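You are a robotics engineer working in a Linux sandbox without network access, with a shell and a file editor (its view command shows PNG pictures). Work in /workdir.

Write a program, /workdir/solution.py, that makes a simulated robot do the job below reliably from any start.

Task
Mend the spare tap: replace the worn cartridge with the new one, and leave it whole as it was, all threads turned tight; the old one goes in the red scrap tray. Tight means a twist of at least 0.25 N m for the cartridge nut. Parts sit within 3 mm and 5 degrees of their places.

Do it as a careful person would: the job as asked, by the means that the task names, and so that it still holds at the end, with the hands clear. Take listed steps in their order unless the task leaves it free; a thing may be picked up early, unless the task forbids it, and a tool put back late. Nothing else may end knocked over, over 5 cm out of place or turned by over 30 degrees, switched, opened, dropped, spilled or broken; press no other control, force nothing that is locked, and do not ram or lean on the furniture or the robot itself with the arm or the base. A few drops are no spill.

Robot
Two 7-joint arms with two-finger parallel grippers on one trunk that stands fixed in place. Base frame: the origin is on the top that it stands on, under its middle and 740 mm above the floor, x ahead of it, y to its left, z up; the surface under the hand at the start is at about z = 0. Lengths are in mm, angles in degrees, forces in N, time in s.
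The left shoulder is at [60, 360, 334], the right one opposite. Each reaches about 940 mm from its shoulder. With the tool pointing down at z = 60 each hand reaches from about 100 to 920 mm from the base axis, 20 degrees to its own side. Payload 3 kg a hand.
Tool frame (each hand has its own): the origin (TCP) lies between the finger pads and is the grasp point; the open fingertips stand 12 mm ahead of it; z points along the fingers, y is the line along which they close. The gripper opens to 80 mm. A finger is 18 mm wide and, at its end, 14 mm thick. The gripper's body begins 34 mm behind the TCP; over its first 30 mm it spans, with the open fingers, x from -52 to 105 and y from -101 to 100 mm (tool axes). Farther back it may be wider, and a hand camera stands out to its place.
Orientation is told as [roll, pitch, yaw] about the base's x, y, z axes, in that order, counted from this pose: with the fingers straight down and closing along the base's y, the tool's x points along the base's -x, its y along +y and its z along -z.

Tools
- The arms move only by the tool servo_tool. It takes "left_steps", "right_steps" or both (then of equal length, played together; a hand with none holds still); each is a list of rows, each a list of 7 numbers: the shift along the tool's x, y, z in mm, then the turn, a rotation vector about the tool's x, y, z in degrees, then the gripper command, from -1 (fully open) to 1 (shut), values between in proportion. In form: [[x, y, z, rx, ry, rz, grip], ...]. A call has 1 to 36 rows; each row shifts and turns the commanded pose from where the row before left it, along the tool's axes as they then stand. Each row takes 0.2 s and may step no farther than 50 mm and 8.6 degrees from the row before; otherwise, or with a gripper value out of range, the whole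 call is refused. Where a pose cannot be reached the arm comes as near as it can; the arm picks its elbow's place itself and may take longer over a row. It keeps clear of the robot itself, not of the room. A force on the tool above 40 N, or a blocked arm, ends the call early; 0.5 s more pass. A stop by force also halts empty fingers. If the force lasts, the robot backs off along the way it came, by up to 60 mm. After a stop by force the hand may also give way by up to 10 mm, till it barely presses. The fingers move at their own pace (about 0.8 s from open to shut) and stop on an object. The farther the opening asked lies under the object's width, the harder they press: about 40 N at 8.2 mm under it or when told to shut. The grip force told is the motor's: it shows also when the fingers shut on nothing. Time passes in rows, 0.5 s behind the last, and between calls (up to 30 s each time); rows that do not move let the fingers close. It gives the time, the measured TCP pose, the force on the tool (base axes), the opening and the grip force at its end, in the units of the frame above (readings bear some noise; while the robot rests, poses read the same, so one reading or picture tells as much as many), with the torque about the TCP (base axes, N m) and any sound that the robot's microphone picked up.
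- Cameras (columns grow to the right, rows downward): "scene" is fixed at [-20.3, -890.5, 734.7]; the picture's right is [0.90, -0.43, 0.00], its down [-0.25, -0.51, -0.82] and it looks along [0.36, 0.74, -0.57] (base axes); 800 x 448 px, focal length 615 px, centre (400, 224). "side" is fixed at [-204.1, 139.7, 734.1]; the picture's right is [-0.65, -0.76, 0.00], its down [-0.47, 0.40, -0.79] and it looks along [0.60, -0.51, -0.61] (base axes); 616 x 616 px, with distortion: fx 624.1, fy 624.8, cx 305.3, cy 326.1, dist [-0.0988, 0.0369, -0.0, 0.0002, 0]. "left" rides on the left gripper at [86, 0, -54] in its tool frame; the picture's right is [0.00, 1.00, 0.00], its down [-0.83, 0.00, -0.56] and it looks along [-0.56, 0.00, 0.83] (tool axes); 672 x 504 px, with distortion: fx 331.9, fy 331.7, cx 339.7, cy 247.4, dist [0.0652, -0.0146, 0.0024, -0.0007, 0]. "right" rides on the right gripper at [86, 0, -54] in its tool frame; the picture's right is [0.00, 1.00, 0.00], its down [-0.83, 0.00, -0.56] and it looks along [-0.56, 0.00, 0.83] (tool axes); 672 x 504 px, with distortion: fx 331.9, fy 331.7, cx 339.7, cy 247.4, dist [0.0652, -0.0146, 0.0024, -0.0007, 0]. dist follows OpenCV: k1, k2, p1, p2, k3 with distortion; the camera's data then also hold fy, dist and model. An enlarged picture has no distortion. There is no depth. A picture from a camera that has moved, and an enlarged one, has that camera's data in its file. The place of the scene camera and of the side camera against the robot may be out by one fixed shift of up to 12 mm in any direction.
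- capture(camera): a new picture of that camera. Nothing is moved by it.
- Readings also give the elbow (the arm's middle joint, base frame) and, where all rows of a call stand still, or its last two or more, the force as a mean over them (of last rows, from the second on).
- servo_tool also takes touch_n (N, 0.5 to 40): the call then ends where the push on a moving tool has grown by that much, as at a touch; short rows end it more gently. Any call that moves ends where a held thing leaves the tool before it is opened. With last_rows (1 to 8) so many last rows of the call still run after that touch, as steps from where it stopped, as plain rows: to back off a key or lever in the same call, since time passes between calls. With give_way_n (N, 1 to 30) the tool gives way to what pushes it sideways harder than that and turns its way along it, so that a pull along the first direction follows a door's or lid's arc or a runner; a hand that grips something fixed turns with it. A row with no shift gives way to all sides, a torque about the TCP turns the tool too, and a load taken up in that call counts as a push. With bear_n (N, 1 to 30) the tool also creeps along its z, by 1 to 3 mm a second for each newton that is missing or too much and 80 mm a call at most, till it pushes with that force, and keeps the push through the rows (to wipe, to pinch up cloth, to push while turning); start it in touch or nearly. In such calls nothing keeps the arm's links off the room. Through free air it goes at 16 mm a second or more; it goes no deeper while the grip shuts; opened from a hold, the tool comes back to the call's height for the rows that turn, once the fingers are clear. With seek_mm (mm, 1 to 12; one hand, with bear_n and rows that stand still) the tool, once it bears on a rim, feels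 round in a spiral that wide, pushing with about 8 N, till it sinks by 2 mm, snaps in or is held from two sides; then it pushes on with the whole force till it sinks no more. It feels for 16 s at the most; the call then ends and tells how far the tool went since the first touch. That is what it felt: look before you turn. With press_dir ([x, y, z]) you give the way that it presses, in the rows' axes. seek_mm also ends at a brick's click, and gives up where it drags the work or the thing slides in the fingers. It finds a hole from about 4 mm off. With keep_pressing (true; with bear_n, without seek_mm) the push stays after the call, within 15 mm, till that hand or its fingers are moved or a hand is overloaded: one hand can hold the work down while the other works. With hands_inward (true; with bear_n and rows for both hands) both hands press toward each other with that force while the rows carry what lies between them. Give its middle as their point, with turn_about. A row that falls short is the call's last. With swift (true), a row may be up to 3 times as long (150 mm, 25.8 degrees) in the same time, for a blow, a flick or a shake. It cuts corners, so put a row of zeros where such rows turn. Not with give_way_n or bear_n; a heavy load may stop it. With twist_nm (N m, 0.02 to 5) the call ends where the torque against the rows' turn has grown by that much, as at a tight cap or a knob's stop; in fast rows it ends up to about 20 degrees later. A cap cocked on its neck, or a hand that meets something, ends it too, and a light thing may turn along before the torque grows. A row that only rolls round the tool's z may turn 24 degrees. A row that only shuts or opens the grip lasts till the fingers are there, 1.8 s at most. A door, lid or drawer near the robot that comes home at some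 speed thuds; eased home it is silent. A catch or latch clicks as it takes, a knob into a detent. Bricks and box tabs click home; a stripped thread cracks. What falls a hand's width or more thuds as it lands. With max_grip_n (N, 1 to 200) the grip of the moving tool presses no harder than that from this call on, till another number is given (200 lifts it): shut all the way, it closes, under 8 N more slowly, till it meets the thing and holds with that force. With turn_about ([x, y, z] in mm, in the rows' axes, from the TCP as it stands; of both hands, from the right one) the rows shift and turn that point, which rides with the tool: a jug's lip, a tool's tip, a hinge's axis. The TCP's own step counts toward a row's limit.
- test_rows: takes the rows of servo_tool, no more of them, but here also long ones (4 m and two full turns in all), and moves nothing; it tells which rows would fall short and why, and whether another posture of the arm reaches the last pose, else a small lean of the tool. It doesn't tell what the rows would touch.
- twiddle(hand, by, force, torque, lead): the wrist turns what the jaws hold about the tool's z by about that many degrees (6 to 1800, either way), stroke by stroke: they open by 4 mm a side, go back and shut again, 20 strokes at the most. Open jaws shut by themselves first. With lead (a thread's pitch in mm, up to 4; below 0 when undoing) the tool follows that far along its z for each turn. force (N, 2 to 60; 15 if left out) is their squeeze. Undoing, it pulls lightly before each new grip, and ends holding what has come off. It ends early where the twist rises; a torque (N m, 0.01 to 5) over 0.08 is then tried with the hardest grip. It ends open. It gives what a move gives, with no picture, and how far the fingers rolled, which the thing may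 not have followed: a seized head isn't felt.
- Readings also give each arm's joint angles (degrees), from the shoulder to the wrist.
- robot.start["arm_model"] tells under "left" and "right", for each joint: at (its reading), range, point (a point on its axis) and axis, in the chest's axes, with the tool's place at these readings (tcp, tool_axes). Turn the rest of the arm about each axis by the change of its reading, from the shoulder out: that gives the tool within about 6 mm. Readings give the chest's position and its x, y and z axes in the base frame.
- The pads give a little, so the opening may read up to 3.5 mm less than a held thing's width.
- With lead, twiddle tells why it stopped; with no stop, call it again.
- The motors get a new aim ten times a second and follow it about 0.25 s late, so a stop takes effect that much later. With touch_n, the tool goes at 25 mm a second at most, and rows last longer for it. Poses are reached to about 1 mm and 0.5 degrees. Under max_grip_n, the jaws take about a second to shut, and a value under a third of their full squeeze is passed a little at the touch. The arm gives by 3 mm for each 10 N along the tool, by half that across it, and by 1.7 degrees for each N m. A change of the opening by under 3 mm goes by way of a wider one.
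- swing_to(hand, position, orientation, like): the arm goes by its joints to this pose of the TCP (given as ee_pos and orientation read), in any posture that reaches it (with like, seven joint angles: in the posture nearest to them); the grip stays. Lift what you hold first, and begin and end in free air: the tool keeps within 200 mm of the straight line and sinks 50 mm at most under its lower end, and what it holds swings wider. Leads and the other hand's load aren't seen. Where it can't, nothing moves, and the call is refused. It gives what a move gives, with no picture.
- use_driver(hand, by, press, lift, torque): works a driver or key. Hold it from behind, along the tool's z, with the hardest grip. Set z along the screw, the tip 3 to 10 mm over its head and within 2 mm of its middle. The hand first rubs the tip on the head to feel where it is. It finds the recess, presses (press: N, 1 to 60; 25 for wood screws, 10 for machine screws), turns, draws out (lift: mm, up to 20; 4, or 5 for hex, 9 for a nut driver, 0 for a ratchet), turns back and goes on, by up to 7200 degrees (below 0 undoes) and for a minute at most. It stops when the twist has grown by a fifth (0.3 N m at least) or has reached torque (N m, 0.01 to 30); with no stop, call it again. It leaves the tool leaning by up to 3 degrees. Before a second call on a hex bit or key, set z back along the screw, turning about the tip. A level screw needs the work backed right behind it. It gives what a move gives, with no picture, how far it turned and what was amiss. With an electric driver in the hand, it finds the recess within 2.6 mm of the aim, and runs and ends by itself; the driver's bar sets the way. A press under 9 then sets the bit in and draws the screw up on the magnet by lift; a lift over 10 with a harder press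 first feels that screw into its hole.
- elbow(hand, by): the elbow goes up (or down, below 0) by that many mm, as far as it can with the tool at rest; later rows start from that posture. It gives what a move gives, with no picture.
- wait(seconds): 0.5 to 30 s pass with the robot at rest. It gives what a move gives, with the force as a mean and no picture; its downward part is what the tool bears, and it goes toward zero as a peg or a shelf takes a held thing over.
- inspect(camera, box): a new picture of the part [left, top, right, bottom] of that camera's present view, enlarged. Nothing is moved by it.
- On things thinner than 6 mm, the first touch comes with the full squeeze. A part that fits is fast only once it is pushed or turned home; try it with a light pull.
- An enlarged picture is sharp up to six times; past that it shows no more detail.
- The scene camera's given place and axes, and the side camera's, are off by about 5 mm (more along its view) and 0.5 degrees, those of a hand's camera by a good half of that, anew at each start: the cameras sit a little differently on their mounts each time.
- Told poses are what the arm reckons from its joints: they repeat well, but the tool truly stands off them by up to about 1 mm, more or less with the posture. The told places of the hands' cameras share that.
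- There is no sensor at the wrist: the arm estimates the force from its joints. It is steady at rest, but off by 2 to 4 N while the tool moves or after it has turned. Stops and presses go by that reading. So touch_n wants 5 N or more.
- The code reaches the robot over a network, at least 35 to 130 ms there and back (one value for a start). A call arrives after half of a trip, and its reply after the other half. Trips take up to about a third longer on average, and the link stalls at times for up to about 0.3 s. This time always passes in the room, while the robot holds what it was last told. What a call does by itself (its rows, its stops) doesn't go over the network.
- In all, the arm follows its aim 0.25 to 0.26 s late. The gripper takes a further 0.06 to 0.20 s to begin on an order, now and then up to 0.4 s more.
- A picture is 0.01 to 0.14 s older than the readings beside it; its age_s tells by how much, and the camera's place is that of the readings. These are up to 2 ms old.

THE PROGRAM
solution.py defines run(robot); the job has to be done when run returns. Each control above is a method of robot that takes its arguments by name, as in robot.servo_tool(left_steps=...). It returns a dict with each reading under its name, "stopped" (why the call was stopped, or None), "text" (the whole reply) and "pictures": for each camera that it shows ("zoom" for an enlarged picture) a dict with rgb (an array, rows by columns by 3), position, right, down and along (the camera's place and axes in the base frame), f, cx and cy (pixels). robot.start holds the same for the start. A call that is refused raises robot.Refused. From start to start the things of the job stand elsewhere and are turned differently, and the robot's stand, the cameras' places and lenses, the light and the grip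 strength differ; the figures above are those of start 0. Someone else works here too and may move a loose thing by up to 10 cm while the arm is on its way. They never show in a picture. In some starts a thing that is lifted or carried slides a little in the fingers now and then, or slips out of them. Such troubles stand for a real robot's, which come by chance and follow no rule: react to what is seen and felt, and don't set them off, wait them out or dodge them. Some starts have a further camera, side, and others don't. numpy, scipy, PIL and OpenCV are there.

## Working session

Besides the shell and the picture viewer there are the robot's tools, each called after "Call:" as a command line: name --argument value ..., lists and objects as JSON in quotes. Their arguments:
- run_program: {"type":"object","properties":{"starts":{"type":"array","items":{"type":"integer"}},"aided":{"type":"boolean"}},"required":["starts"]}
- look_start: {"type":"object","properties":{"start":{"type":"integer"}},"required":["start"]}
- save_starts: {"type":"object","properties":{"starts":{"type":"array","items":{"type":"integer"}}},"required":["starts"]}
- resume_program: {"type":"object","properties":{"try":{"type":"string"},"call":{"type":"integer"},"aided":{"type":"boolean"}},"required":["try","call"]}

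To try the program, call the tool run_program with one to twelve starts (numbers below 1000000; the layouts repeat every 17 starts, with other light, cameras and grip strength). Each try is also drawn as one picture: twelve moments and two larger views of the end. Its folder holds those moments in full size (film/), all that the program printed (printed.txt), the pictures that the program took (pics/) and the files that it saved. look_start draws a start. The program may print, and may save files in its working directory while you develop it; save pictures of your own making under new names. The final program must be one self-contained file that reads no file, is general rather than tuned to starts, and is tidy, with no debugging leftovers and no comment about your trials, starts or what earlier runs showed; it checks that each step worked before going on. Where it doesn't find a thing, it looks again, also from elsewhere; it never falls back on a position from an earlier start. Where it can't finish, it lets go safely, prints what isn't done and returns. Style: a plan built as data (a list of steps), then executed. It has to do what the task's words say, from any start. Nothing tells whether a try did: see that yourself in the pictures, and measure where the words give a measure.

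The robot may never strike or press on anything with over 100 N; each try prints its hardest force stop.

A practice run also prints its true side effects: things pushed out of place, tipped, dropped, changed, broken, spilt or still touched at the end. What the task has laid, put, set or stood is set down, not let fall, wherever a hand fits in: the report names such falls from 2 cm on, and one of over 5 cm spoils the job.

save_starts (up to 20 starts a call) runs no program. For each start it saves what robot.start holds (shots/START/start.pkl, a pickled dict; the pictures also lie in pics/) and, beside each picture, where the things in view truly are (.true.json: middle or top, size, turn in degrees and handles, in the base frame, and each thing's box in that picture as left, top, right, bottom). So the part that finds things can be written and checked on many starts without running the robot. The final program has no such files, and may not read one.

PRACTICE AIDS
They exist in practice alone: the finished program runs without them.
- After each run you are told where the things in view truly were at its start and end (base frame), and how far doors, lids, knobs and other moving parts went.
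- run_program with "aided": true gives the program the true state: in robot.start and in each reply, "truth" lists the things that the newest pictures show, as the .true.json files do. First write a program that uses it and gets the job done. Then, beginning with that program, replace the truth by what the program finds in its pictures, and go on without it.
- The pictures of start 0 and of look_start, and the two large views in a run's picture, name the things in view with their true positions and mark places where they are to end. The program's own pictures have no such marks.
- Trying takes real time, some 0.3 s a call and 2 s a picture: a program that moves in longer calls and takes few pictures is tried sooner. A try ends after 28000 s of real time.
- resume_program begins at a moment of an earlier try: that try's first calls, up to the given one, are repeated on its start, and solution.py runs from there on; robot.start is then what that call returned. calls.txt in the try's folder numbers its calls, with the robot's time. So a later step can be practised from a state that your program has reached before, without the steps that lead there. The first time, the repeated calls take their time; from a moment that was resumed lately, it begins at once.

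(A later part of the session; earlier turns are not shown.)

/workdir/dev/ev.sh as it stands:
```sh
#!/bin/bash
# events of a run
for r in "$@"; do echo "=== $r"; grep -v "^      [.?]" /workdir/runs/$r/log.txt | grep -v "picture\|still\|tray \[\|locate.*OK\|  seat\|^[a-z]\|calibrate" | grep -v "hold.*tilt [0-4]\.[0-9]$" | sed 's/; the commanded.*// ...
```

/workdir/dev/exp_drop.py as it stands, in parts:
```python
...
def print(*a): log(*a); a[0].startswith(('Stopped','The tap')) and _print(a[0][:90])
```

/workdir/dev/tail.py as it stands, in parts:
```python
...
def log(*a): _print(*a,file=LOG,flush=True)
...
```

Call:
run_program --starts '[51,52,53,54,55,56,57,58,59,60,61,62]' --aided false

```text
start 51: the program ran to its end; ended at 677 s after 436 calls; force stops 0; side effects: none; picture: runs/029_start51/film.png
truly, at the start (base frame, mm): new cartridge middle [341.0, -270.0, 33.0], turned -85.0 degrees; tap dome middle [235.0, -300.0, 84.0], turned -90.0 degrees; spare tap lever middle [263.0, -300.0, 121.0], turned -90.0 degrees; red scrap tray top [340.0, -156.0, 4.0], turned 88.0 degrees; blue baby bottle middle [300.0, -651.0, 53.0], turned -80.0 degrees; pink baby bottle middle [390.0, -651.0, 53.0], turned -105.0 degrees; yellow baby bottle middle [210.0, -651.0, 53.0], turned -70.0 degrees; teal baby t-shirt middle [439.0, 48.0, 25.0], its own corners (two of the hem, then the upper outer ends) [[490.0, 108.0, 6.0], [484.0, 83.0, 5.0], [523.0, 30.0, 9.0], [423.0, 86.0, 10.0]], the middle of its top edge [391.0, 42.0, 9.0], 29% lying open; leaflet middle [562.0, -322.0, 133.0], turned -91.0 degrees; laundry tray middle [355.0, 45.0, 18.0], turned -90.0 degrees; scrap tray middle [340.0, -156.0, 13.0], turned -92.0 degrees;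 bottle nipple middle [235.0, -751.0, 19.0], turned -90.0 degrees; orange baby t-shirt middle [265.0, 59.0, 23.0], its own corners (two of the hem, then the upper outer ends) [[268.0, 44.0, 9.0], [275.0, 62.0, 5.0], [207.0, 119.0, 5.0], [345.0, 64.0, 5.0]], the middle of its top edge [253.0, -41.0, 6.0], 29% lying open
truly, at the end (base frame, mm): new cartridge middle [234.0, -300.0, 91.0], turned -90.0 degrees; tap dome middle [235.0, -300.0, 84.0], turned 154.0 degrees; spare tap lever middle [263.0, -300.0, 121.0], turned -90.0 degrees; worn cartridge middle [340.0, -158.0, 37.0], turned -90.0 degrees; red scrap tray top [340.0, -156.0, 4.0], turned 88.0 degrees; leaflet middle [562.0, -322.0, 133.0], turned -91.0 degrees; scrap tray middle [340.0, -156.0, 13.0], turned -92.0 degrees; teal baby t-shirt middle [439.0, 48.0, 25.0], its own corners (two of the hem, then the upper outer ends) [[490.0, 108.0, 6.0], [484.0, 83.0, 5.0], [523.0, 30.0, 9.0], [423.0, 86.0, 10.0]], the middle of its top edge [391.0, 42.0, 9.0], 29% lying open; laundry tray middle [355.0, 45.0, 18.0], turned -90.0 degrees; orange baby t-shirt middle [265.0, 59.0, 23.0], its own corners (two of the hem, then the upper outer ends) [[268.0, 44.0, 9.0], [275.0, 62.0, 5.0], [207.0, 119.0, 5.0], [345.0, 64.0, 5.0]], the middle of its top edge [253.0, -41.0, 6.0], 29% lying open
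    found new cartridge [404.4, -272.2, 0.0] yaw 64.7 tilt 0.0
The tap is mended.

start 52: the program ran to its end; ended at 482 s after 309 calls; force stops 0; side effects: none; picture: runs/029_start52/film.png
truly, at the start (base frame, mm): new cartridge middle [255.0, -49.0, 33.0], turned -4.0 degrees; tap dome middle [235.0, -200.0, 84.0], turned -90.0 degrees; spare tap lever middle [263.0, -200.0, 121.0], turned -90.0 degrees; red scrap tray top [354.0, -112.0, 4.0], turned 164.0 degrees; pink baby bottle middle [390.0, -551.0, 53.0], turned -105.0 degrees; leaflet middle [557.0, -234.0, 133.0], turned -91.0 degrees; blue baby bottle middle [300.0, -551.0, 53.0], turned -80.0 degrees; scrap tray middle [354.0, -112.0, 13.0], turned -16.0 degrees; teal baby t-shirt middle [439.0, 148.0, 25.0], its own corners (two of the hem, then the upper outer ends) [[490.0, 208.0, 6.0], [484.0, 183.0, 5.0], [523.0, 130.0, 9.0], [423.0, 186.0, 10.0]], the middle of its top edge [391.0, 142.0, 9.0], 29% lying open; leaflet middle [574.0, -786.0, 133.0], turned -90.0 degrees
truly, at the end (base frame, mm): new cartridge middle [234.0, -200.0, 91.0], turned -90.0 degrees; tap dome middle [235.0, -200.0, 84.0], turned -167.0 degrees; spare tap lever middle [263.0, -200.0, 121.0], turned -91.0 degrees; worn cartridge middle [355.0, -110.0, 37.0], turned -90.0 degrees; red scrap tray top [354.0, -112.0, 4.0], turned 164.0 degrees; leaflet middle [557.0, -234.0, 133.0], turned -91.0 degrees; scrap tray middle [354.0, -112.0, 13.0], turned -16.0 degrees
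The tap is mended.

start 53: the program ran to its end; ended at 506 s after 301 calls; force stops 0; side effects: none; picture: runs/029_start53/film.png
truly, at the start (base frame, mm): new cartridge middle [390.0, -227.0, 33.0], turned 108.0 degrees; tap dome middle [285.0, -200.0, 84.0], turned -90.0 degrees; spare tap lever middle [313.0, -200.0, 121.0], turned -90.0 degrees; red scrap tray top [418.0, -59.0, 4.0], turned 108.0 degrees; blue baby bottle middle [350.0, -551.0, 53.0], turned -80.0 degrees; pink baby bottle middle [440.0, -551.0, 53.0], turned -105.0 degrees; yellow baby bottle middle [260.0, -551.0, 53.0], turned -70.0 degrees; leaflet middle [611.0, -219.0, 133.0], turned -93.0 degrees; scrap tray middle [418.0, -59.0, 13.0], turned -72.0 degrees; bottle nipple middle [285.0, -651.0, 19.0], turned -90.0 degrees; teal baby t-shirt middle [489.0, 148.0, 25.0], its own corners (two of the hem, then the upper outer ends) [[540.0, 208.0, 6.0], [534.0, 183.0, 5.0], [573.0, 130.0, 9.0], [473.0, 186.0, 10.0]], the middle of its top edge [441.0, 142.0, 9.0], 29% lying open; pink bottle collar middle [190.0, -636.0, 10.0], turned -90.0 degrees; bottle nipple middle [285.0, -726.0, 19.0], turned -90.0 degrees; laundry tray middle [405.0, 145.0, 18.0], turned -90.0 degrees; orange baby t-shirt middle [315.0, 159.0, 23.0], its own corners (two of the hem, then the upper outer ends) [[318.0, 144.0, 9.0], [325.0, 162.0, 5.0], [257.0, 219.0, 5.0], [395.0, 164.0, 5.0]], the middle of its top edge [303.0, 59.0, 6.0], 29% lying open
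truly, at the end (base frame, mm): new cartridge middle [284.0, -200.0, 91.0], turned -90.0 degrees; tap dome middle [285.0, -200.0, 84.0], turned -174.0 degrees; spare tap lever middle [313.0, -200.0, 121.0], turned -91.0 degrees; worn cartridge middle [419.0, -58.0, 37.0], turned -90.0 degrees; red scrap tray top [418.0, -59.0, 4.0], turned 108.0 degrees; leaflet middle [611.0, -219.0, 133.0], turned -93.0 degrees; scrap tray middle [418.0, -59.0, 13.0], turned -72.0 degrees; teal baby t-shirt middle [489.0, 148.0, 25.0], its own corners (two of the hem, then the upper outer ends) [[540.0, 208.0, 6.0], [534.0, 183.0, 5.0], [573.0, 130.0, 9.0], [473.0, 186.0, 10.0]], the middle of its top edge [441.0, 142.0, 9.0], 29% lying open; laundry tray middle [405.0, 145.0, 18.0], turned -90.0 degrees; orange baby t-shirt middle [315.0, 159.0, 23.0], its own corners (two of the hem, then the upper outer ends) [[318.0, 144.0, 9.0], [325.0, 162.0, 5.0], [257.0, 219.0, 5.0], [395.0, 164.0, 5.0]], the middle of its top edge [303.0, 59.0, 6.0], 29% lying open
The tap is mended.

start 54: the program ran to its end; ended at 511 s after 329 calls; force stops 1, the hardest at 40 N; side effects: none; picture: runs/029_start54/film.png
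truly, at the start (base frame, mm): new cartridge middle [305.0, -112.0, 33.0], turned -67.0 degrees; tap dome middle [285.0, -250.0, 84.0], turned -90.0 degrees; spare tap lever middle [313.0, -250.0, 121.0], turned -90.0 degrees; red scrap tray top [403.0, -178.0, 4.0], turned 95.0 degrees; leaflet middle [592.0, -256.0, 133.0], turned -88.0 degrees; pink baby bottle middle [440.0, -601.0, 53.0], turned -105.0 degrees; blue baby bottle middle [350.0, -601.0, 53.0], turned -80.0 degrees; teal baby t-shirt middle [489.0, 98.0, 25.0], its own corners (two of the hem, then the upper outer ends) [[540.0, 158.0, 6.0], [534.0, 133.0, 5.0], [573.0, 80.0, 9.0], [473.0, 136.0, 10.0]], the middle of its top edge [441.0, 92.0, 9.0], 29% lying open; yellow baby bottle middle [260.0, -601.0, 53.0], turned -70.0 degrees; scrap tray middle [403.0, -178.0, 13.0], turned -85.0 degrees; laundry tray middle [405.0, 95.0, 18.0], turned -90.0 degrees; bottle nipple middle [285.0, -701.0, 19.0], turned -90.0 degrees; orange baby t-shirt middle [315.0, 109.0, 23.0], its own corners (two of the hem, then the upper outer ends) [[318.0, 94.0, 9.0], [325.0, 112.0, 5.0], [257.0, 169.0, 5.0], [395.0, 114.0, 5.0]], the middle of its top edge [303.0, 9.0, 6.0], 29% lying open
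truly, at the end (base frame, mm): new cartridge middle [284.0, -250.0, 91.0], turned -90.0 degrees; tap dome middle [285.0, -250.0, 84.0], turned 176.0 degrees; spare tap lever middle [313.0, -250.0, 121.0], turned -90.0 degrees; worn cartridge middle [405.0, -180.0, 37.0], turned -90.0 degrees; red scrap tray top [403.0, -178.0, 4.0], turned 95.0 degrees; leaflet middle [592.0, -256.0, 133.0], turned -88.0 degrees; scrap tray middle [403.0, -178.0, 13.0], turned -85.0 degrees; teal baby t-shirt middle [489.0, 98.0, 25.0], its own corners (two of the hem, then the upper outer ends) [[540.0, 158.0, 6.0], [534.0, 133.0, 5.0], [573.0, 80.0, 9.0], [473.0, 136.0, 10.0]], the middle of its top edge [441.0, 92.0, 9.0], 29% lying open
The tap is mended.

start 55: the program ran to its end; ended at 515 s after 316 calls; force stops 0; side effects: none; picture: runs/029_start55/film.png
truly, at the start (base frame, mm): new cartridge middle [308.0, -289.0, 33.0], turned -57.0 degrees; tap dome middle [235.0, -200.0, 84.0], turned -90.0 degrees; spare tap lever middle [263.0, -200.0, 121.0], turned -90.0 degrees; red scrap tray top [294.0, -78.0, 4.0], turned -171.0 degrees; leaflet middle [487.0, -217.0, 133.0], turned -93.0 degrees; blue baby bottle middle [300.0, -551.0, 53.0], turned -80.0 degrees; pink baby bottle middle [390.0, -551.0, 53.0], turned -105.0 degrees; teal baby t-shirt middle [439.0, 148.0, 25.0], its own corners (two of the hem, then the upper outer ends) [[490.0, 208.0, 6.0], [484.0, 183.0, 5.0], [523.0, 129.0, 9.0], [423.0, 186.0, 10.0]], the middle of its top edge [391.0, 142.0, 9.0], 29% lying open; yellow baby bottle middle [210.0, -551.0, 53.0], turned -70.0 degrees; bottle nipple middle [235.0, -651.0, 19.0], turned -90.0 degrees; laundry tray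 middle [355.0, 145.0, 18.0], turned -90.0 degrees; scrap tray middle [294.0, -78.0, 13.0], turned 9.0 degrees
truly, at the end (base frame, mm): new cartridge middle [233.0, -200.0, 91.0], turned -89.0 degrees; tap dome middle [235.0, -200.0, 84.0], turned 177.0 degrees; spare tap lever middle [263.0, -200.0, 121.0], turned -90.0 degrees; worn cartridge middle [293.0, -78.0, 37.0], turned -90.0 degrees; red scrap tray top [294.0, -78.0, 4.0], turned -171.0 degrees; leaflet middle [487.0, -217.0, 133.0], turned -93.0 degrees; scrap tray middle [294.0, -78.0, 13.0], turned 9.0 degrees; orange baby t-shirt middle [265.0, 158.0, 23.0], its own corners (two of the hem, then the upper outer ends) [[268.0, 143.0, 9.0], [275.0, 162.0, 5.0], [208.0, 219.0, 5.0], [345.0, 164.0, 5.0]], the middle of its top edge [253.0, 59.0, 6.0], 29% lying open; laundry tray middle [355.0, 145.0, 18.0], turned -90.0 degrees; teal baby t-shirt middle [439.0, 148.0, 25.0], its own corners (two of the hem, then the upper outer ends) [[490.0, 208.0, 6.0], [484.0, 183.0, 5.0], [523.0, 129.0, 9.0], [423.0, 186.0, 10.0]], the middle of its top edge [391.0, 142.0, 9.0], 29% lying open
  lever: it is not seen in its place
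    found lever [164.9, -90.9, 0.0] yaw -20.7 tilt 0.0
The tap is mended.

start 56: the program ran to its end; ended at 509 s after 306 calls; force stops 0; side effects: none; picture: runs/029_start56/film.png
truly, at the start (base frame, mm): new cartridge middle [161.0, -209.0, 33.0], turned 78.0 degrees; tap dome middle [285.0, -200.0, 84.0], turned -90.0 degrees; spare tap lever middle [313.0, -200.0, 121.0], turned -90.0 degrees; red scrap tray top [277.0, -62.0, 4.0], turned 52.0 degrees; leaflet middle [609.0, -220.0, 133.0], turned -91.0 degrees; teal baby t-shirt middle [489.0, 148.0, 25.0], its own corners (two of the hem, then the upper outer ends) [[540.0, 208.0, 6.0], [534.0, 183.0, 5.0], [573.0, 130.0, 9.0], [473.0, 186.0, 10.0]], the middle of its top edge [441.0, 142.0, 9.0], 29% lying open; blue baby bottle middle [350.0, -551.0, 53.0], turned -80.0 degrees; pink baby bottle middle [440.0, -551.0, 53.0], turned -105.0 degrees; yellow baby bottle middle [260.0, -551.0, 53.0], turned -70.0 degrees; laundry tray middle [405.0, 145.0, 18.0], turned -90.0 degrees; scrap tray middle [277.0, -62.0, 13.0], turned -128.0 degrees; orange baby t-shirt middle [315.0, 159.0, 23.0], its own corners (two of the hem, then the upper outer ends) [[318.0, 144.0, 9.0], [325.0, 162.0, 5.0], [257.0, 219.0, 5.0], [395.0, 164.0, 5.0]], the middle of its top edge [303.0, 59.0, 6.0], 29% lying open
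truly, at the end (base frame, mm): new cartridge middle [284.0, -200.0, 91.0], turned -90.0 degrees; tap dome middle [285.0, -200.0, 84.0], turned 125.0 degrees; spare tap lever middle [313.0, -200.0, 121.0], turned -90.0 degrees; worn cartridge middle [277.0, -62.0, 37.0], turned -90.0 degrees; red scrap tray top [277.0, -62.0, 4.0], turned 52.0 degrees; scrap tray middle [277.0, -62.0, 13.0], turned -128.0 degrees; leaflet middle [609.0, -220.0, 133.0], turned -91.0 degrees; orange baby t-shirt middle [315.0, 159.0, 23.0], its own corners (two of the hem, then the upper outer ends) [[318.0, 144.0, 9.0], [325.0, 162.0, 5.0], [257.0, 219.0, 5.0], [395.0, 164.0, 5.0]], the middle of its top edge [303.0, 59.0, 6.0], 29% lying open; laundry tray middle [405.0, 145.0, 18.0], turned -90.0 degrees
The tap is mended.

start 57: the program ran to its end; ended at 509 s after 311 calls; force stops 0; side effects: none; picture: runs/029_start57/film.png
truly, at the start (base frame, mm): new cartridge middle [148.0, -74.0, 33.0], turned -3.0 degrees; tap dome middle [285.0, -200.0, 84.0], turned -90.0 degrees; spare tap lever middle [313.0, -200.0, 121.0], turned -90.0 degrees; red scrap tray top [285.0, -61.0, 4.0], turned -68.0 degrees; blue baby bottle middle [350.0, -551.0, 53.0], turned -80.0 degrees; yellow baby bottle middle [260.0, -551.0, 53.0], turned -70.0 degrees; pink baby bottle middle [440.0, -551.0, 53.0], turned -105.0 degrees; leaflet middle [541.0, -223.0, 133.0], turned -86.0 degrees; bottle nipple middle [285.0, -651.0, 19.0], turned -90.0 degrees; pink bottle collar middle [190.0, -636.0, 10.0], turned -90.0 degrees; bottle nipple middle [285.0, -726.0, 19.0], turned -90.0 degrees; scrap tray middle [285.0, -61.0, 13.0], turned 112.0 degrees; teal baby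 t-shirt middle [489.0, 148.0, 25.0], its own corners (two of the hem, then the upper outer ends) [[540.0, 208.0, 6.0], [534.0, 183.0, 5.0], [573.0, 130.0, 9.0], [473.0, 186.0, 10.0]], the middle of its top edge [441.0, 142.0, 9.0], 29% lying open
truly, at the end (base frame, mm): new cartridge middle [284.0, -200.0, 91.0], turned -90.0 degrees; tap dome middle [285.0, -200.0, 84.0], turned 171.0 degrees; spare tap lever middle [313.0, -200.0, 121.0], turned -91.0 degrees; worn cartridge middle [284.0, -61.0, 37.0], turned -91.0 degrees; red scrap tray top [285.0, -61.0, 4.0], turned -68.0 degrees; scrap tray middle [285.0, -61.0, 13.0], turned 112.0 degrees; leaflet middle [541.0, -223.0, 133.0], turned -86.0 degrees; orange baby t-shirt middle [315.0, 159.0, 23.0], its own corners (two of the hem, then the upper outer ends) [[318.0, 144.0, 9.0], [325.0, 162.0, 5.0], [257.0, 219.0, 5.0], [395.0, 164.0, 5.0]], the middle of its top edge [303.0, 59.0, 6.0], 29% lying open; laundry tray middle [405.0, 145.0, 18.0], turned -90.0 degrees; teal baby t-shirt middle [489.0, 148.0, 25.0], its own corners (two of the hem, then the upper outer ends) [[540.0, 208.0, 6.0], [534.0, 183.0, 5.0], [573.0, 130.0, 9.0], [473.0, 186.0, 10.0]], the middle of its top edge [441.0, 142.0, 9.0], 29% lying open
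The tap is mended.

start 58: the program ran to its end; ended at 596 s after 357 calls; force stops 0; side effects: none; picture: runs/029_start58/film.png
truly, at the start (base frame, mm): new cartridge middle [123.0, -158.0, 33.0], turned -46.0 degrees; tap dome middle [285.0, -300.0, 84.0], turned -90.0 degrees; spare tap lever middle [313.0, -300.0, 121.0], turned -90.0 degrees; red scrap tray top [368.0, -181.0, 4.0], turned 35.0 degrees; blue baby bottle middle [350.0, -651.0, 53.0], turned -80.0 degrees; pink baby bottle middle [440.0, -651.0, 53.0], turned -105.0 degrees; yellow baby bottle middle [260.0, -651.0, 53.0], turned -70.0 degrees; leaflet middle [609.0, -333.0, 133.0], turned -88.0 degrees; teal baby t-shirt middle [489.0, 48.0, 25.0], its own corners (two of the hem, then the upper outer ends) [[540.0, 108.0, 6.0], [534.0, 83.0, 5.0], [573.0, 30.0, 9.0], [473.0, 86.0, 10.0]], the middle of its top edge [441.0, 42.0, 9.0], 29% lying open; bottle nipple middle [285.0, -751.0, 19.0], turned -90.0 degrees; scrap tray middle [368.0, -181.0, 13.0], turned -145.0 degrees; laundry tray middle [405.0, 45.0, 18.0], turned -90.0 degrees; bottle nipple middle [285.0, -826.0, 19.0], turned -90.0 degrees; orange baby t-shirt middle [315.0, 59.0, 23.0], its own corners (two of the hem, then the upper outer ends) [[318.0, 44.0, 9.0], [325.0, 62.0, 5.0], [257.0, 119.0, 5.0], [395.0, 64.0, 5.0]], the middle of its top edge [303.0, -41.0, 6.0], 29% lying open; yellow bottle collar middle [190.0, -821.0, 10.0], turned -90.0 degrees
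truly, at the end (base frame, mm): new cartridge middle [284.0, -300.0, 91.0], turned -90.0 degrees; tap dome middle [285.0, -300.0, 84.0], turned 144.0 degrees; spare tap lever middle [313.0, -300.0, 121.0], turned -90.0 degrees; worn cartridge middle [369.0, -182.0, 37.0], turned -90.0 degrees; red scrap tray top [368.0, -181.0, 4.0], turned 35.0 degrees; scrap tray middle [368.0, -181.0, 13.0], turned -145.0 degrees; leaflet middle [609.0, -333.0, 133.0], turned -88.0 degrees; orange baby t-shirt middle [315.0, 59.0, 23.0], its own corners (two of the hem, then the upper outer ends) [[318.0, 44.0, 9.0], [325.0, 62.0, 5.0], [257.0, 119.0, 5.0], [395.0, 64.0, 5.0]], the middle of its top edge [303.0, -41.0, 6.0], 29% lying open
  new cartridge: it slipped out
    found new cartridge [122.8, -156.4, 0.0] yaw 43.1 tilt 0.0
  dome: stopped in row 4 (left hand): the held thing left the tool; the commanded pose is now the measured one
    found dome [453.8, -249.9, 0.0] yaw 0.0 tilt 0.0
The tap is mended.

start 59: the program ran to its end; ended at 556 s after 309 calls; force stops 0; side effects: none; picture: runs/029_start59/film.png
truly, at the start (base frame, mm): new cartridge middle [223.0, -35.0, 33.0], turned 61.0 degrees; tap dome middle [285.0, -200.0, 84.0], turned -90.0 degrees; spare tap lever middle [313.0, -200.0, 121.0], turned -90.0 degrees; red scrap tray top [393.0, -86.0, 4.0], turned -62.0 degrees; leaflet middle [597.0, -230.0, 133.0], turned -92.0 degrees; blue baby bottle middle [350.0, -551.0, 53.0], turned -80.0 degrees; yellow baby bottle middle [260.0, -551.0, 53.0], turned -70.0 degrees; pink baby bottle middle [440.0, -551.0, 53.0], turned -105.0 degrees; scrap tray middle [393.0, -86.0, 13.0], turned 118.0 degrees; teal baby t-shirt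 middle [489.0, 148.0, 25.0], its own corners (two of the hem, then the upper outer ends) [[540.0, 208.0, 6.0], [534.0, 183.0, 5.0], [573.0, 130.0, 9.0], [473.0, 186.0, 10.0]], the middle of its top edge [441.0, 142.0, 9.0], 29% lying open; bottle nipple middle [285.0, -651.0, 19.0], turned -90.0 degrees; laundry tray middle [405.0, 145.0, 18.0], turned -90.0 degrees; bottle nipple middle [285.0, -726.0, 19.0], turned -90.0 degrees; orange baby t-shirt middle [315.0, 159.0, 23.0], its own corners (two of the hem, then the upper outer ends) [[318.0, 144.0, 9.0], [325.0, 162.0, 5.0], [257.0, 219.0, 5.0], [395.0, 164.0, 5.0]], the middle of its top edge [303.0, 59.0, 6.0], 29% lying open
truly, at the end (base frame, mm): new cartridge middle [284.0, -200.0, 91.0], turned -90.0 degrees; tap dome middle [285.0, -200.0, 84.0], turned 175.0 degrees; spare tap lever middle [313.0, -200.0, 121.0], turned -90.0 degrees; worn cartridge middle [393.0, -86.0, 37.0], turned -90.0 degrees; red scrap tray top [393.0, -86.0, 4.0], turned -62.0 degrees; leaflet middle [597.0, -230.0, 133.0], turned -92.0 degrees; scrap tray middle [393.0, -86.0, 13.0], turned 118.0 degrees; teal baby t-shirt middle [489.0, 148.0, 25.0], its own corners (two of the hem, then the upper outer ends) [[540.0, 208.0, 6.0], [534.0, 183.0, 5.0], [573.0, 130.0, 9.0], [473.0, 186.0, 10.0]], the middle of its top edge [441.0, 142.0, 9.0], 29% lying open; laundry tray middle [405.0, 145.0, 18.0], turned -90.0 degrees
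  dome: stopped in row 1 (left hand): the held thing left the tool; the commanded pose is now the measured one
    found dome [414.5, -281.5, 0.0] yaw -0.0 tilt 0.0
The tap is mended.

start 60: the program ran to its end; ended at 590 s after 351 calls; force stops 0; side effects: none; picture: runs/029_start60/film.png
truly, at the start (base frame, mm): new cartridge middle [221.0, -102.0, 33.0], turned -133.0 degrees; tap dome middle [285.0, -200.0, 84.0], turned -90.0 degrees; spare tap lever middle [313.0, -200.0, 121.0], turned -90.0 degrees; red scrap tray top [373.0, -60.0, 4.0], turned 59.0 degrees; pink baby bottle middle [440.0, -551.0, 53.0], turned -105.0 degrees; blue baby bottle middle [350.0, -551.0, 53.0], turned -80.0 degrees; leaflet middle [594.0, -219.0, 133.0], turned -91.0 degrees; yellow baby bottle middle [260.0, -551.0, 53.0], turned -70.0 degrees; scrap tray middle [373.0, -60.0, 13.0], turned -121.0 degrees; teal baby t-shirt middle [489.0, 148.0, 25.0], its own corners (two of the hem, then the upper outer ends) [[540.0, 208.0, 6.0], [534.0, 183.0, 5.0], [573.0, 130.0, 9.0], [473.0, 186.0, 10.0]], the middle of its top edge [441.0, 142.0, 9.0], 29% lying open; leaflet middle [624.0, -786.0, 133.0], turned -90.0 degrees; bottle holder middle [400.0, -786.0, 18.0], turned -90.0 degrees; laundry tray middle [405.0, 145.0, 18.0], turned -90.0 degrees
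truly, at the end (base frame, mm): new cartridge middle [284.0, -200.0, 91.0], turned -90.0 degrees; tap dome middle [285.0, -200.0, 84.0], turned 171.0 degrees; spare tap lever middle [313.0, -200.0, 121.0], turned -91.0 degrees; worn cartridge middle [375.0, -59.0, 37.0], turned -90.0 degrees; red scrap tray top [373.0, -60.0, 4.0], turned 59.0 degrees; leaflet middle [594.0, -219.0, 133.0], turned -91.0 degrees; scrap tray middle [373.0, -60.0, 13.0], turned -121.0 degrees; teal baby t-shirt middle [489.0, 148.0, 25.0], its own corners (two of the hem, then the upper outer ends) [[540.0, 208.0, 6.0], [534.0, 183.0, 5.0], [573.0, 130.0, 9.0], [473.0, 186.0, 10.0]], the middle of its top edge [441.0, 142.0, 9.0], 29% lying open; laundry tray middle [405.0, 145.0, 18.0], turned -90.0 degrees; orange baby t-shirt middle [315.0, 159.0, 23.0], its own corners (two of the hem, then the upper outer ends) [[318.0, 144.0, 9.0], [325.0, 162.0, 5.0], [257.0, 219.0, 5.0], [395.0, 164.0, 5.0]], the middle of its top edge [303.0, 59.0, 6.0], 29% lying open
  new cartridge: the fingers did not shut on it
    found new cartridge [262.8, -46.3, 0.0] yaw -45.8 tilt 0.0
The tap is mended.

start 61: the program ran to its end; ended at 524 s after 318 calls; force stops 0; side effects: none; picture: runs/029_start61/film.png
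truly, at the start (base frame, mm): new cartridge middle [186.0, -153.0, 33.0], turned -166.0 degrees; tap dome middle [285.0, -300.0, 84.0], turned -90.0 degrees; spare tap lever middle [313.0, -300.0, 121.0], turned -90.0 degrees; red scrap tray top [350.0, -161.0, 4.0], turned 117.0 degrees; teal baby t-shirt middle [489.0, 48.0, 25.0], its own corners (two of the hem, then the upper outer ends) [[540.0, 108.0, 6.0], [534.0, 83.0, 5.0], [573.0, 30.0, 9.0], [473.0, 86.0, 10.0]], the middle of its top edge [441.0, 42.0, 9.0], 29% lying open; leaflet middle [599.0, -323.0, 133.0], turned -96.0 degrees; pink baby bottle middle [440.0, -651.0, 53.0], turned -105.0 degrees; laundry tray middle [405.0, 45.0, 18.0], turned -90.0 degrees; blue baby bottle middle [350.0, -651.0, 53.0], turned -80.0 degrees; scrap tray middle [350.0, -161.0, 13.0], turned -63.0 degrees; orange baby t-shirt middle [315.0, 59.0, 23.0], its own corners (two of the hem, then the upper outer ends) [[318.0, 44.0, 9.0], [325.0, 62.0, 5.0], [257.0, 119.0, 5.0], [395.0, 64.0, 5.0]], the middle of its top edge [303.0, -41.0, 6.0], 29% lying open
truly, at the end (base frame, mm): new cartridge middle [284.0, -301.0, 91.0], turned -90.0 degrees; tap dome middle [285.0, -300.0, 84.0], turned 150.0 degrees; spare tap lever middle [313.0, -300.0, 121.0], turned -91.0 degrees; worn cartridge middle [351.0, -162.0, 37.0], turned -90.0 degrees; red scrap tray top [350.0, -161.0, 4.0], turned 117.0 degrees; scrap tray middle [350.0, -161.0, 13.0], turned -63.0 degrees; leaflet middle [599.0, -323.0, 133.0], turned -96.0 degrees; teal baby t-shirt middle [489.0, 48.0, 25.0], its own corners (two of the hem, then the upper outer ends) [[540.0, 108.0, 6.0], [534.0, 83.0, 5.0], [573.0, 30.0, 9.0], [473.0, 86.0, 10.0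]], the middle of its top edge [441.0, 42.0, 9.0], 29% lying open; laundry tray middle [405.0, 45.0, 18.0], turned -90.0 degrees; orange baby t-shirt middle [315.0, 59.0, 23.0], its own corners (two of the hem, then the upper outer ends) [[318.0, 44.0, 9.0], [325.0, 62.0, 5.0], [257.0, 119.0, 5.0], [395.0, 64.0, 5.0]], the middle of its top edge [303.0, -41.0, 6.0], 29% lying open
The tap is mended.

start 62: the program ran to its end; ended at 495 s after 300 calls; force stops 0; side effects: none; picture: runs/029_start62/film.png
truly, at the start (base frame, mm): new cartridge middle [114.0, -159.0, 33.0], turned 123.0 degrees; tap dome middle [235.0, -200.0, 84.0], turned -90.0 degrees; spare tap lever middle [263.0, -200.0, 121.0], turned -90.0 degrees; red scrap tray top [277.0, -49.0, 4.0], turned 97.0 degrees; leaflet middle [559.0, -229.0, 133.0], turned -89.0 degrees; pink baby bottle middle [390.0, -551.0, 53.0], turned -105.0 degrees; blue baby bottle middle [300.0, -551.0, 53.0], turned -80.0 degrees; scrap tray middle [277.0, -49.0, 13.0], turned -83.0 degrees; teal baby t-shirt middle [439.0, 148.0, 25.0], its own corners (two of the hem, then the upper outer ends) [[490.0, 208.0, 6.0], [484.0, 183.0, 5.0], [523.0, 130.0, 9.0], [423.0, 186.0, 10.0]], the middle of its top edge [391.0, 142.0, 9.0], 29% lying open; laundry tray middle [355.0, 145.0, 18.0], turned -90.0 degrees
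truly, at the end (base frame, mm): new cartridge middle [233.0, -200.0, 91.0], turned -90.0 degrees; tap dome middle [235.0, -200.0, 84.0], turned 177.0 degrees; spare tap lever middle [263.0, -200.0, 121.0], turned -91.0 degrees; worn cartridge middle [277.0, -49.0, 37.0], turned -90.0 degrees; red scrap tray top [277.0, -49.0, 4.0], turned 97.0 degrees; scrap tray middle [277.0, -49.0, 13.0], turned -83.0 degrees; leaflet middle [559.0, -229.0, 133.0], turned -89.0 degrees; orange baby t-shirt middle [265.0, 159.0, 23.0], its own corners (two of the hem, then the upper outer ends) [[268.0, 144.0, 9.0], [275.0, 162.0, 5.0], [207.0, 219.0, 5.0], [345.0, 164.0, 5.0]], the middle of its top edge [253.0, 59.0, 6.0], 29% lying open; laundry tray middle [355.0, 145.0, 18.0], turned -90.0 degrees; teal baby t-shirt middle [439.0, 148.0, 25.0], its own corners (two of the hem, then the upper outer ends) [[490.0, 208.0, 6.0], [484.0, 183.0, 5.0], [523.0, 130.0, 9.0], [423.0, 186.0, 10.0]], the middle of its top edge [391.0, 142.0, 9.0], 29% lying open
The tap is mended.
```

```bash
cd /workdir; grep -n -B6 -A5 "above 40\|40 N" runs/029_start54/log.txt | grep -v "? fails" | cut -c1-250 | head -30; N=14 dev/ev.sh 029_start51 029_start58 029_start60; cat dev/t21.py
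```

```text
138-      . unscrew pick_up 2  [284.3, -250.2, 103.4] [0.0, 0.0, -44.1] lag [-0.7, 0.2, 3.4] F [-0.0, 2.0, -2.0] Tz -0.38 w 48.2 41.6 ['clock: 227.1']
139-      . unscrew pick_up 1  [284.2, -249.8, 99.3] [0.1, 0.1, -44.1] lag [-0.8, 0.6, -3.7] F [-1.0, 4.0, 0.0] Tz -0.29 w 48.2 41.7 ['clock: 227.9']
140-      . regrip_nut unscrew 13  [284.8, -250.5, 99.8] [-0.1, -0.1, 95.5] lag [-0.2, -0.1, 0.8] F [1.0, 0.0, -0.0] Tz -0.06 w 61.2 0.0 ['clock: 231.2']
141-      . move regrip_nut 1  [284.9, -250.6, 99.8] [0.0, -0.1, 96.1] lag [-0.1, -0.2, 0.8] F [0.0, 0.0, -0.0] Tz -0.08 w 61.2 0.2 ['clock: 232.0']
142-      . regrip_nut unscrew 1  [284.9, -250.6, 99.9] [0.0, -0.1, 96.1] lag [-0.1, -0.2, 0.8] F [0.0, 0.0, -0.0] Tz -0.11 w 61.2 0.0 ['clock: 232.7']
143-      . fingers shut_on 1  [284.8, -250.6, 99.8] [0.0, -0.1, 96.1] lag [-0.2, -0.2, 0.8] F [0.0, 0.0, -0.0] Tz -0.12 w 48.7 42.4 ['clock: 234.4']
144:      . unscrew pick_up 11  [285.0, -249.9, 100.6] [-0.1, 0.0, -133.7] lag [-0.0, 0.5, 1.6] F [2.0, -0.0, 1.0] Tz -0.23 w 48.0 39.6 ['clock: 236.6', 'stopped in row 9 (left hand): the force on the tool passed its limit at 40 N (the readings']
145-      . unscrew pick_up 2  [284.9, -250.2, 104.0] [0.0, -0.1, -133.4] lag [-0.1, -0.3, 3.4] F [1.0, 0.0, 0.0] Tz 0.02 w 48.0 38.7 ['clock: 237.6']
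146-      . move lift 7  [285.0, -249.3, 162.1] [-0.1, -0.1, -133.4] lag [0.0, 0.6, 58.5] F [0.0, 0.0, -1.0] Tz -0.12 w 48.0 39.6 ['clock: 239.5']
147-      . move go_to 12  [395.0, -80.6, 59.6] [0.1, 0.0, -113.5] lag [110.0, 168.7, -102.5] F [0.0, -0.0, -1.0] Tz -0.17 w 48.0 39.1 ['clock: 242.9']
148-   picture 26 hold cartridge nut []
149-   locate cartridge nut OK [395.0, -81.4, 38.9] yaw 150.5 tilt 0.5 share 0.85 ev 91 0.3s
=== 029_start51
    found new cartridge [404, -272, 0] yaw 64.7 tilt 0.0
The tap is mended.
=== 029_start58
  new cartridge: it slipped out
    found new cartridge [122, -156, 0] yaw 43.1 tilt 0.0
  dome: stopped in row 4 (left hand): the held thing left the tool
    found dome [453, -249, 0] yaw 0.0 tilt 0.0
The tap is mended.
=== 029_start60
  new cartridge: the fingers did not shut on it
   locate new cartridge NO [189, -65, 26] yaw -5.6 tilt 111.3 share 0.28 ev -119 9.5s
   places new cartridge [[263, -52, 20], [285, -154, 20], [521, -196, 20]]
    found new cartridge [262, -46, 0] yaw -45.8 tilt 0.0
The tap is mended.
import re,glob,sys
for f in sorted(glob.glob('/workdir/runs/'+sys.argv[1]+'/log.txt')):
    out=[]
    for l in open(f):
        m=re.match(r'\s+\. screw_down \S+ (\d+) .*?\] \[\S+ \S+ (\S+)\] .*Tz (\S+) w \S+ (\S+)',l)
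        if m: out.append('%s:%s/%s%s'%(m[1],m[2],m[3],'S' if 'stopped' in l else '')); g=m[4]
    if out: print(f.split('/')[-2],'grip',g,' '.join(out[:16]))
```

```bash
cd /workdir; grep "unscrew pick_up" runs/029_start54/log.txt | cut -c1-200; python3 dev/t21.py '029*' | cut -c1-260; grep -v "? fails" runs/029_start51/log.txt | awk '/^put the new/,/^screw/' | grep -v "^      \." | cut -c1-150
```

```text
      . unscrew pick_up 11  [284.5, -249.9, 95.5] [-0.2, 0.1, -43.8] lag [-0.5, 0.5, 2.5] F [-1.0, 6.0, -2.0] Tz -0.32 w 48.5 41.9 ['clock: 177.2']
      . unscrew pick_up 2  [284.5, -249.9, 95.6] [-0.2, 0.2, -44.3] lag [-0.5, 0.5, 0.4] F [-3.0, 3.0, -9.0] Tz -0.31 w 48.5 41.3 ['clock: 178.2']
      . unscrew pick_up 1  [284.5, -249.9, 95.6] [-0.1, 0.2, -44.4] lag [-0.5, 0.5, -2.6] F [-4.0, 5.0, -4.0] Tz -0.43 w 48.5 40.9 ['clock: 178.9']
      . unscrew pick_up 11  [284.3, -249.9, 96.6] [0.0, -0.2, -43.9] lag [-0.7, 0.5, 2.4] F [-2.0, 4.0, -2.0] Tz -0.25 w 48.7 41.4 ['clock: 189.1']
      . unscrew pick_up 2  [284.3, -249.9, 96.6] [0.0, -0.2, -44.1] lag [-0.7, 0.5, 0.2] F [-2.0, 2.0, -10.0] Tz -0.29 w 48.7 41.8 ['clock: 190.0']
      . unscrew pick_up 1  [284.3, -249.9, 96.6] [0.0, -0.2, -44.2] lag [-0.7, 0.5, -2.8] F [-4.0, 6.0, -1.0] Tz -0.32 w 48.7 41.9 ['clock: 190.8']
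      . unscrew pick_up 11  [284.3, -249.7, 97.4] [0.0, 0.0, -43.8] lag [-0.7, 0.7, 2.0] F [-2.0, 3.0, -4.0] Tz -0.26 w 48.5 42.2 ['clock: 201.3']
      . unscrew pick_up 2  [284.3, -249.7, 97.4] [0.0, 0.0, -44.0] lag [-0.7, 0.7, -0.3] F [-3.0, 1.0, -11.0] Tz -0.25 w 48.5 42.2 ['clock: 202.2']
      . unscrew pick_up 1  [284.3, -249.7, 97.4] [0.0, 0.0, -44.1] lag [-0.7, 0.7, -3.3] F [-4.0, 6.0, -3.0] Tz -0.25 w 48.5 41.8 ['clock: 203.0']
      . unscrew pick_up 11  [284.2, -249.6, 99.0] [0.0, 0.0, -43.7] lag [-0.8, 0.8, 2.3] F [-2.0, 6.0, -2.0] Tz -0.31 w 48.0 42.0 ['clock: 213.0']
      . unscrew pick_up 2  [284.3, -249.6, 99.0] [0.0, 0.0, -44.1] lag [-0.7, 0.8, 0.1] F [-2.0, 1.0, -10.0] Tz -0.29 w 48.0 41.8 ['clock: 214.0']
      . unscrew pick_up 1  [284.3, -249.6, 99.0] [0.0, 0.1, -44.1] lag [-0.7, 0.8, -2.9] F [-4.0, 5.0, -2.0] Tz -0.32 w 48.0 41.4 ['clock: 214.7']
      . unscrew pick_up 11  [284.5, -250.5, 101.9] [0.0, 0.1, -43.8] lag [-0.5, -0.1, 4.0] F [-2.0, 7.0, -2.0] Tz -0.5 w 48.2 41.4 ['clock: 225.4']
      . unscrew pick_up 2  [284.3, -250.2, 103.4] [0.0, 0.0, -44.1] lag [-0.7, 0.2, 3.4] F [-0.0, 2.0, -2.0] Tz -0.38 w 48.2 41.6 ['clock: 227.1']
      . unscrew pick_up 1  [284.2, -249.8, 99.3] [0.1, 0.1, -44.1] lag [-0.8, 0.6, -3.7] F [-1.0, 4.0, 0.0] Tz -0.29 w 48.2 41.7 ['clock: 227.9']
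      . unscrew pick_up 11  [285.0, -249.9, 100.6] [-0.1, 0.0, -133.7] lag [-0.0, 0.5, 1.6] F [2.0, -0.0, 1.0] Tz -0.23 w 48.0 39.6 ['clock: 236.6', 'stopped in row 9 (left hand): the force on the too
      . unscrew pick_up 2  [284.9, -250.2, 104.0] [0.0, -0.1, -133.4] lag [-0.1, -0.3, 3.4] F [1.0, 0.0, 0.0] Tz 0.02 w 48.0 38.7 ['clock: 237.6']
029_start51 grip 40.5 5:153.8/-0.04 5:153.5/-0.02 5:153.6/-0.06 5:153.4/-0.03 5:153.6/0.05 5:153.6/-0.06 5:153.6/0.1 5:153.5/0.02 5:153.5/-0.05 5:153.6/-0.06 5:153.9/0.17 4:-170.7/-0.2 7:159.5/0.05 7:-144.7/0.45 7:-174.6/0.83 7:154.5/0.52
029_start52 grip 35.7 11:112.2/0.33 11:112.4/0.41 11:112.5/0.31 11:112.3/0.38 9:169.6/0.32 7:139.6/-0.1 7:113.1/0.34 7:-56.1/0.89 7:-86.6/0.39 7:-117.0/0.37 7:-126.7/-0.17S 7:-31.0/-0.18S 7:-32.2/-0.47S
029_start53 grip 24.5 11:105.2/-0.03 11:105.4/-0.11 11:105.6/0.09 11:105.6/-0.02 9:161.5/-0.31 7:131.4/0.17 7:105.7/0.12 7:-63.6/0.61 7:-93.8/0.2 7:-123.9/0.14 7:-133.7/-0.19S 7:-37.5/-0.05S
029_start54 grip 42.4 11:95.5/0.29 11:95.6/0.2 11:95.5/0.17 11:95.7/0.35 9:153.3/0.38 7:123.2/-0.13 7:97.1/0.47 7:-73.5/0.3 7:-102.4/0.88 7:-133.0/0.68 7:-148.0/0.31S 7:-46.0/-0.46S
029_start55 grip 31.4 11:112.6/0.04 11:112.3/0.15 11:112.5/-0.27 11:112.6/-0.03 9:168.4/0.5 7:138.4/-0.39 7:113.5/0.62 7:-56.8/0.06 7:-87.4/0.04 7:-94.0/0.26S 7:-27.7/0.18S 7:-27.6/0.25S
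029_start56 grip 28.2 11:105.4/-0.3 11:105.0/0.07 11:105.1/-0.2 11:105.2/0.1 9:162.0/-0.4 7:132.2/0.17 7:105.9/0.17 7:-63.4/0.36 7:-94.0/0.62 7:-124.3/0.04 7:-134.4/0.2S 7:-45.8/-0.32S 7:-44.9/-0.13S
029_start57 grip 29.1 11:105.2/-0.04 11:105.5/-0.01 11:105.4/-0.26 11:105.3/0.0 9:162.4/-0.14 7:132.5/-0.02 7:106.8/0.69 7:-64.1/0.16 7:-93.8/0.23 7:-123.5/0.55 7:-154.2/0.15 7:176.0/0.09 7:175.4/0.03S 7:-39.1/-0.46S 7:-52.2/-0.02S
029_start58 grip 28.8 11:84.9/-0.42 11:85.1/0.05 11:85.2/-0.19 11:85.0/0.27 9:140.8/-0.32 7:110.8/0.14 7:85.6/0.31 7:-84.1/0.6 7:-114.6/0.34 7:-144.8/-0.04 7:-174.4/0.15 7:-178.3/-0.21S 7:-67.8/-0.24S
029_start59 grip 37.0 11:105.1/-0.03 11:105.1/0.35 11:104.9/0.26 11:105.5/-0.07 9:161.9/0.35 7:131.9/-0.01 7:106.9/0.77 7:-64.4/0.4 7:-93.0/0.78 7:-123.5/0.67 7:-154.0/0.34 7:-160.5/-0.32S
029_start60 grip 39.5 11:105.4/-0.04 11:105.3/-0.05 11:105.2/0.14 11:105.5/0.03 9:162.1/0.21 7:132.0/-0.06 7:106.6/0.35 7:-63.0/0.96 7:-93.0/1.02 7:-123.7/0.56 7:-154.2/0.21 7:-157.2/-0.23S 7:-37.9/-0.58S 7:-43.4/-0.77S
029_start61 grip 25.0 11:84.5/0.06 11:84.5/-0.05 11:84.5/-0.04 11:84.6/0.04 9:141.5/0.08 7:111.5/0.15 7:85.4/0.18 7:-84.7/0.24 7:-114.9/0.14 7:-144.4/0.38 7:-174.8/0.42 7:154.9/0.03 7:125.7/0.58 7:95.1/0.37 7:-84.5/0.25 7:-97.7/0.25S
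029_start62 grip 38.5 11:112.3/-0.01 11:112.4/-0.02 11:112.3/-0.01 11:112.6/-0.06 9:169.0/-0.19 7:139.4/0.15 7:113.4/0.24 7:-57.1/0.04 7:-86.0/0.65 7:-116.6/0.48 7:-128.1/-0.28S 7:-29.5/-0.49S
put the new cartridge in
   picture 32 bench []
   tray [342.0, -156.0, 0.0] yaw 0.0 tilt 0.0
   still new cartridge True 0.66
   still lever True 0.52
   still dome True 0.71
   still cartridge nut True 0.88
   still worn cartridge True 0.62
   picture 33 confirm new cartridge []
   locate new cartridge OK [343.9, -270.9, 0.0] yaw 4.6 tilt 0.0 share 0.83 ev 158 0.5s
   picture 34 hold new cartridge []
   locate new cartridge OK [406.5, -272.7, 39.1] yaw 63.2 tilt 1.1 share 0.84 ev 101 0.6s
   hold new cartridge [-0.0, -0.3, -61.7] yaw 90.0 tilt 0.2
   picture 35 confirm new cartridge []
   locate new cartridge OK [404.9, -272.4, 0.0] yaw 63.9 tilt 0.0 share 0.76 ev 126 0.5s
   picture 36 examine new cartridge []
   picture 37 examine new cartridge []
   picture 38 examine new cartridge []
   locate new cartridge OK [404.3, -272.3, 0.5] yaw 64.7 tilt 0.2 share 0.83 ev 421 9.3s
    found new cartridge [404.4, -272.2, 0.0] yaw 64.7 tilt 0.0
   picture 39 confirm new cartridge []
   locate new cartridge OK [404.2, -272.6, 0.0] yaw 65.4 tilt 0.0 share 0.80 ev 131 0.5s
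   picture 40 hold new cartridge []
   locate new cartridge OK [236.2, -301.1, 108.3] yaw 9.7 tilt 0.6 share 0.85 ev 93 0.6s
   hold new cartridge [-1.2, 0.7, -62.6] yaw 180.0 tilt 0.2
   seat new cartridge [-0.2, -0.2, 0.0] yaw 0.0 tilt 0.0 share 0.62 stroke [-206. -116.]
   picture 41 confirm new cartridge []
   locate new cartridge OK [236.1, -301.1, 58.0] yaw -0.1 tilt 0.0 share 0.86 ev 134 0.6s
screw the cartridge nut tight
```

```bash
cd /workdir; cat > dev/t30.py <<'E'
import re,glob,sys
A=[];B=[]
for f in sorted(glob.glob('/workdir/runs/02[0-9]*/log.txt')):
    rows=[];z0=None
    for l in open(f):
        m=re.match(r'\s+\. unscrew pick_up (\d+)\s+\[\S+ \S+ (\S+)\].*lag \[\S+ \S+ (\S+)\] F \[\S+ \S+ (\S+)\]',l)
        if m:
            if m[1]=='2': rows.append((round(float(m[2])-z0,1),float(m[3]),float(m[4]),float(m[2]),f.split('/')[-2]))
            z0=float(m[2])
    A+=rows[:-1]; B+=rows[-1:]
print(len(A),len(B))
print('held, by lag',sorted(A,key=lambda r:-r[1])[:8])
print('held, by rise',sorted(A,key=lambda r:-r[0])[:5])
print('free, by lag',sorted(B,key=lambda r:r[1])[:8])
print('free, by rise',sorted(B,key=lambda r:r[0])[:5])
E
python3 dev/t30.py; grep -l "passed its limit" runs/02[0-9]*/log.txt | while read f; do echo $f $(grep "passed its limit" $f | awk '{print $2,$3}' | tr '\n' ';'); done
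```

```text
332 50
held, by lag [(3.9, 3.9, 0.0, 103.9, '024_start29'), (1.5, 3.4, -2.0, 103.4, '029_start54'), (3.7, 3.3, 0.0, 103.3, '024_start29'), (3.0, 3.2, 1.0, 100.9, '024_start29'), (3.3, 3.0, 0.0, 103.0, '024_start29'), (2.6, 2.9, 1.0, 102.9, '024_start29'), (3.1, 2.8, -1.0, 102.8, '024_start29'), (3.4, 2.7, -1.0, 102.7, '024_start29')]
held, by rise [(3.9, 3.9, 0.0, 103.9, '024_start29'), (3.7, 3.3, 0.0, 103.3, '024_start29'), (3.5, 2.5, -1.0, 102.5, '024_start29'), (3.5, 2.6, 0.0, 100.3, '024_start29'), (3.4, 2.7, -1.0, 102.7, '024_start29')]
free, by lag [(1.9, 1.3, -1.0, 101.3, '024_start40'), (2.2, 1.6, -1.0, 101.6, '020_start22'), (2.6, 1.7, -3.0, 101.7, '020_start17'), (2.7, 1.7, -1.0, 101.7, '029_start51'), (2.3, 1.8, -3.0, 101.8, '029_start59'), (2.3, 1.9, -3.0, 101.9, '027_start16'), (2.2, 1.9, -1.0, 101.9, '028_start29'), (2.2, 1.9, -0.0, 101.9, '029_start56')]
free, by rise [(1.9, 1.3, -1.0, 101.3, '024_start40'), (1.9, 3.5, -1.0, 103.5, '028_start41'), (1.9, 2.3, -3.0, 102.3, '029_start62'), (2.0, 3.1, -5.0, 103.1, '020_start32'), (2.1, 2.9, 2.0, 102.9, '028_start37')]
runs/020_start19/log.txt screw_down put_on_tap;screw_down put_on_tap;screw_down put_on_tap;screw_down put_on_tap;screw_down put_on_tap;
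runs/020_start20/log.txt screw_down put_on_tap;screw_down put_on_tap;
runs/020_start21/log.txt screw_down put_on_tap;
runs/020_start22/log.txt screw_down put_on_tap;screw_down put_on_tap;
runs/020_start32/log.txt screw_down put_on_tap;
runs/024_start37/log.txt move view_from;stopped in;
runs/028_start37/log.txt move set_down;cartridge: stopped;
runs/029_start54/log.txt unscrew pick_up;
```

```bash
cd /workdir; cat >> dev/t30.py <<'E'
A=[r for r in A if r[4]!='024_start29']
print('\nheld z',sorted(A,key=lambda r:-r[3])[:8]); print('held rise',sorted(A,key=lambda r:-r[0])[:8]); print('free z',sorted(B,key=lambda r:r[3])[:4])
E
python3 dev/t30.py | tail -3
```

```text
held z [(1.5, 3.4, -2.0, 103.4, '029_start54'), (0.1, -0.3, -10.0, 99.5, '020_start30'), (0.0, -0.3, -13.0, 99.5, '024_start30'), (0.0, -0.7, -12.0, 99.1, '027_start16'), (0.0, -0.9, -8.0, 99.1, '029_start51'), (0.1, 0.1, -13.0, 99.0, '020_start24'), (0.0, 0.1, -4.0, 99.0, '024_start36'), (0.0, -0.8, -10.0, 99.0, '024_start47')]
held rise [(1.5, 3.4, -2.0, 103.4, '029_start54'), (0.2, -0.7, -10.0, 97.0, '024_start23'), (0.1, -1.7, -10.0, 93.8, '020_start17'), (0.1, -1.1, -9.0, 95.4, '020_start17'), (0.1, -0.6, -12.0, 97.1, '020_start20'), (0.1, -1.0, -8.0, 94.2, '020_start22'), (0.1, -0.1, -13.0, 96.3, '020_start24'), (0.1, 0.1, -13.0, 99.0, '020_start24')]
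free z [(1.9, 1.3, -1.0, 101.3, '024_start40'), (2.2, 1.6, -1.0, 101.6, '020_start22'), (2.6, 1.7, -3.0, 101.7, '020_start17'), (2.7, 1.7, -1.0, 101.7, '029_start51')]
```

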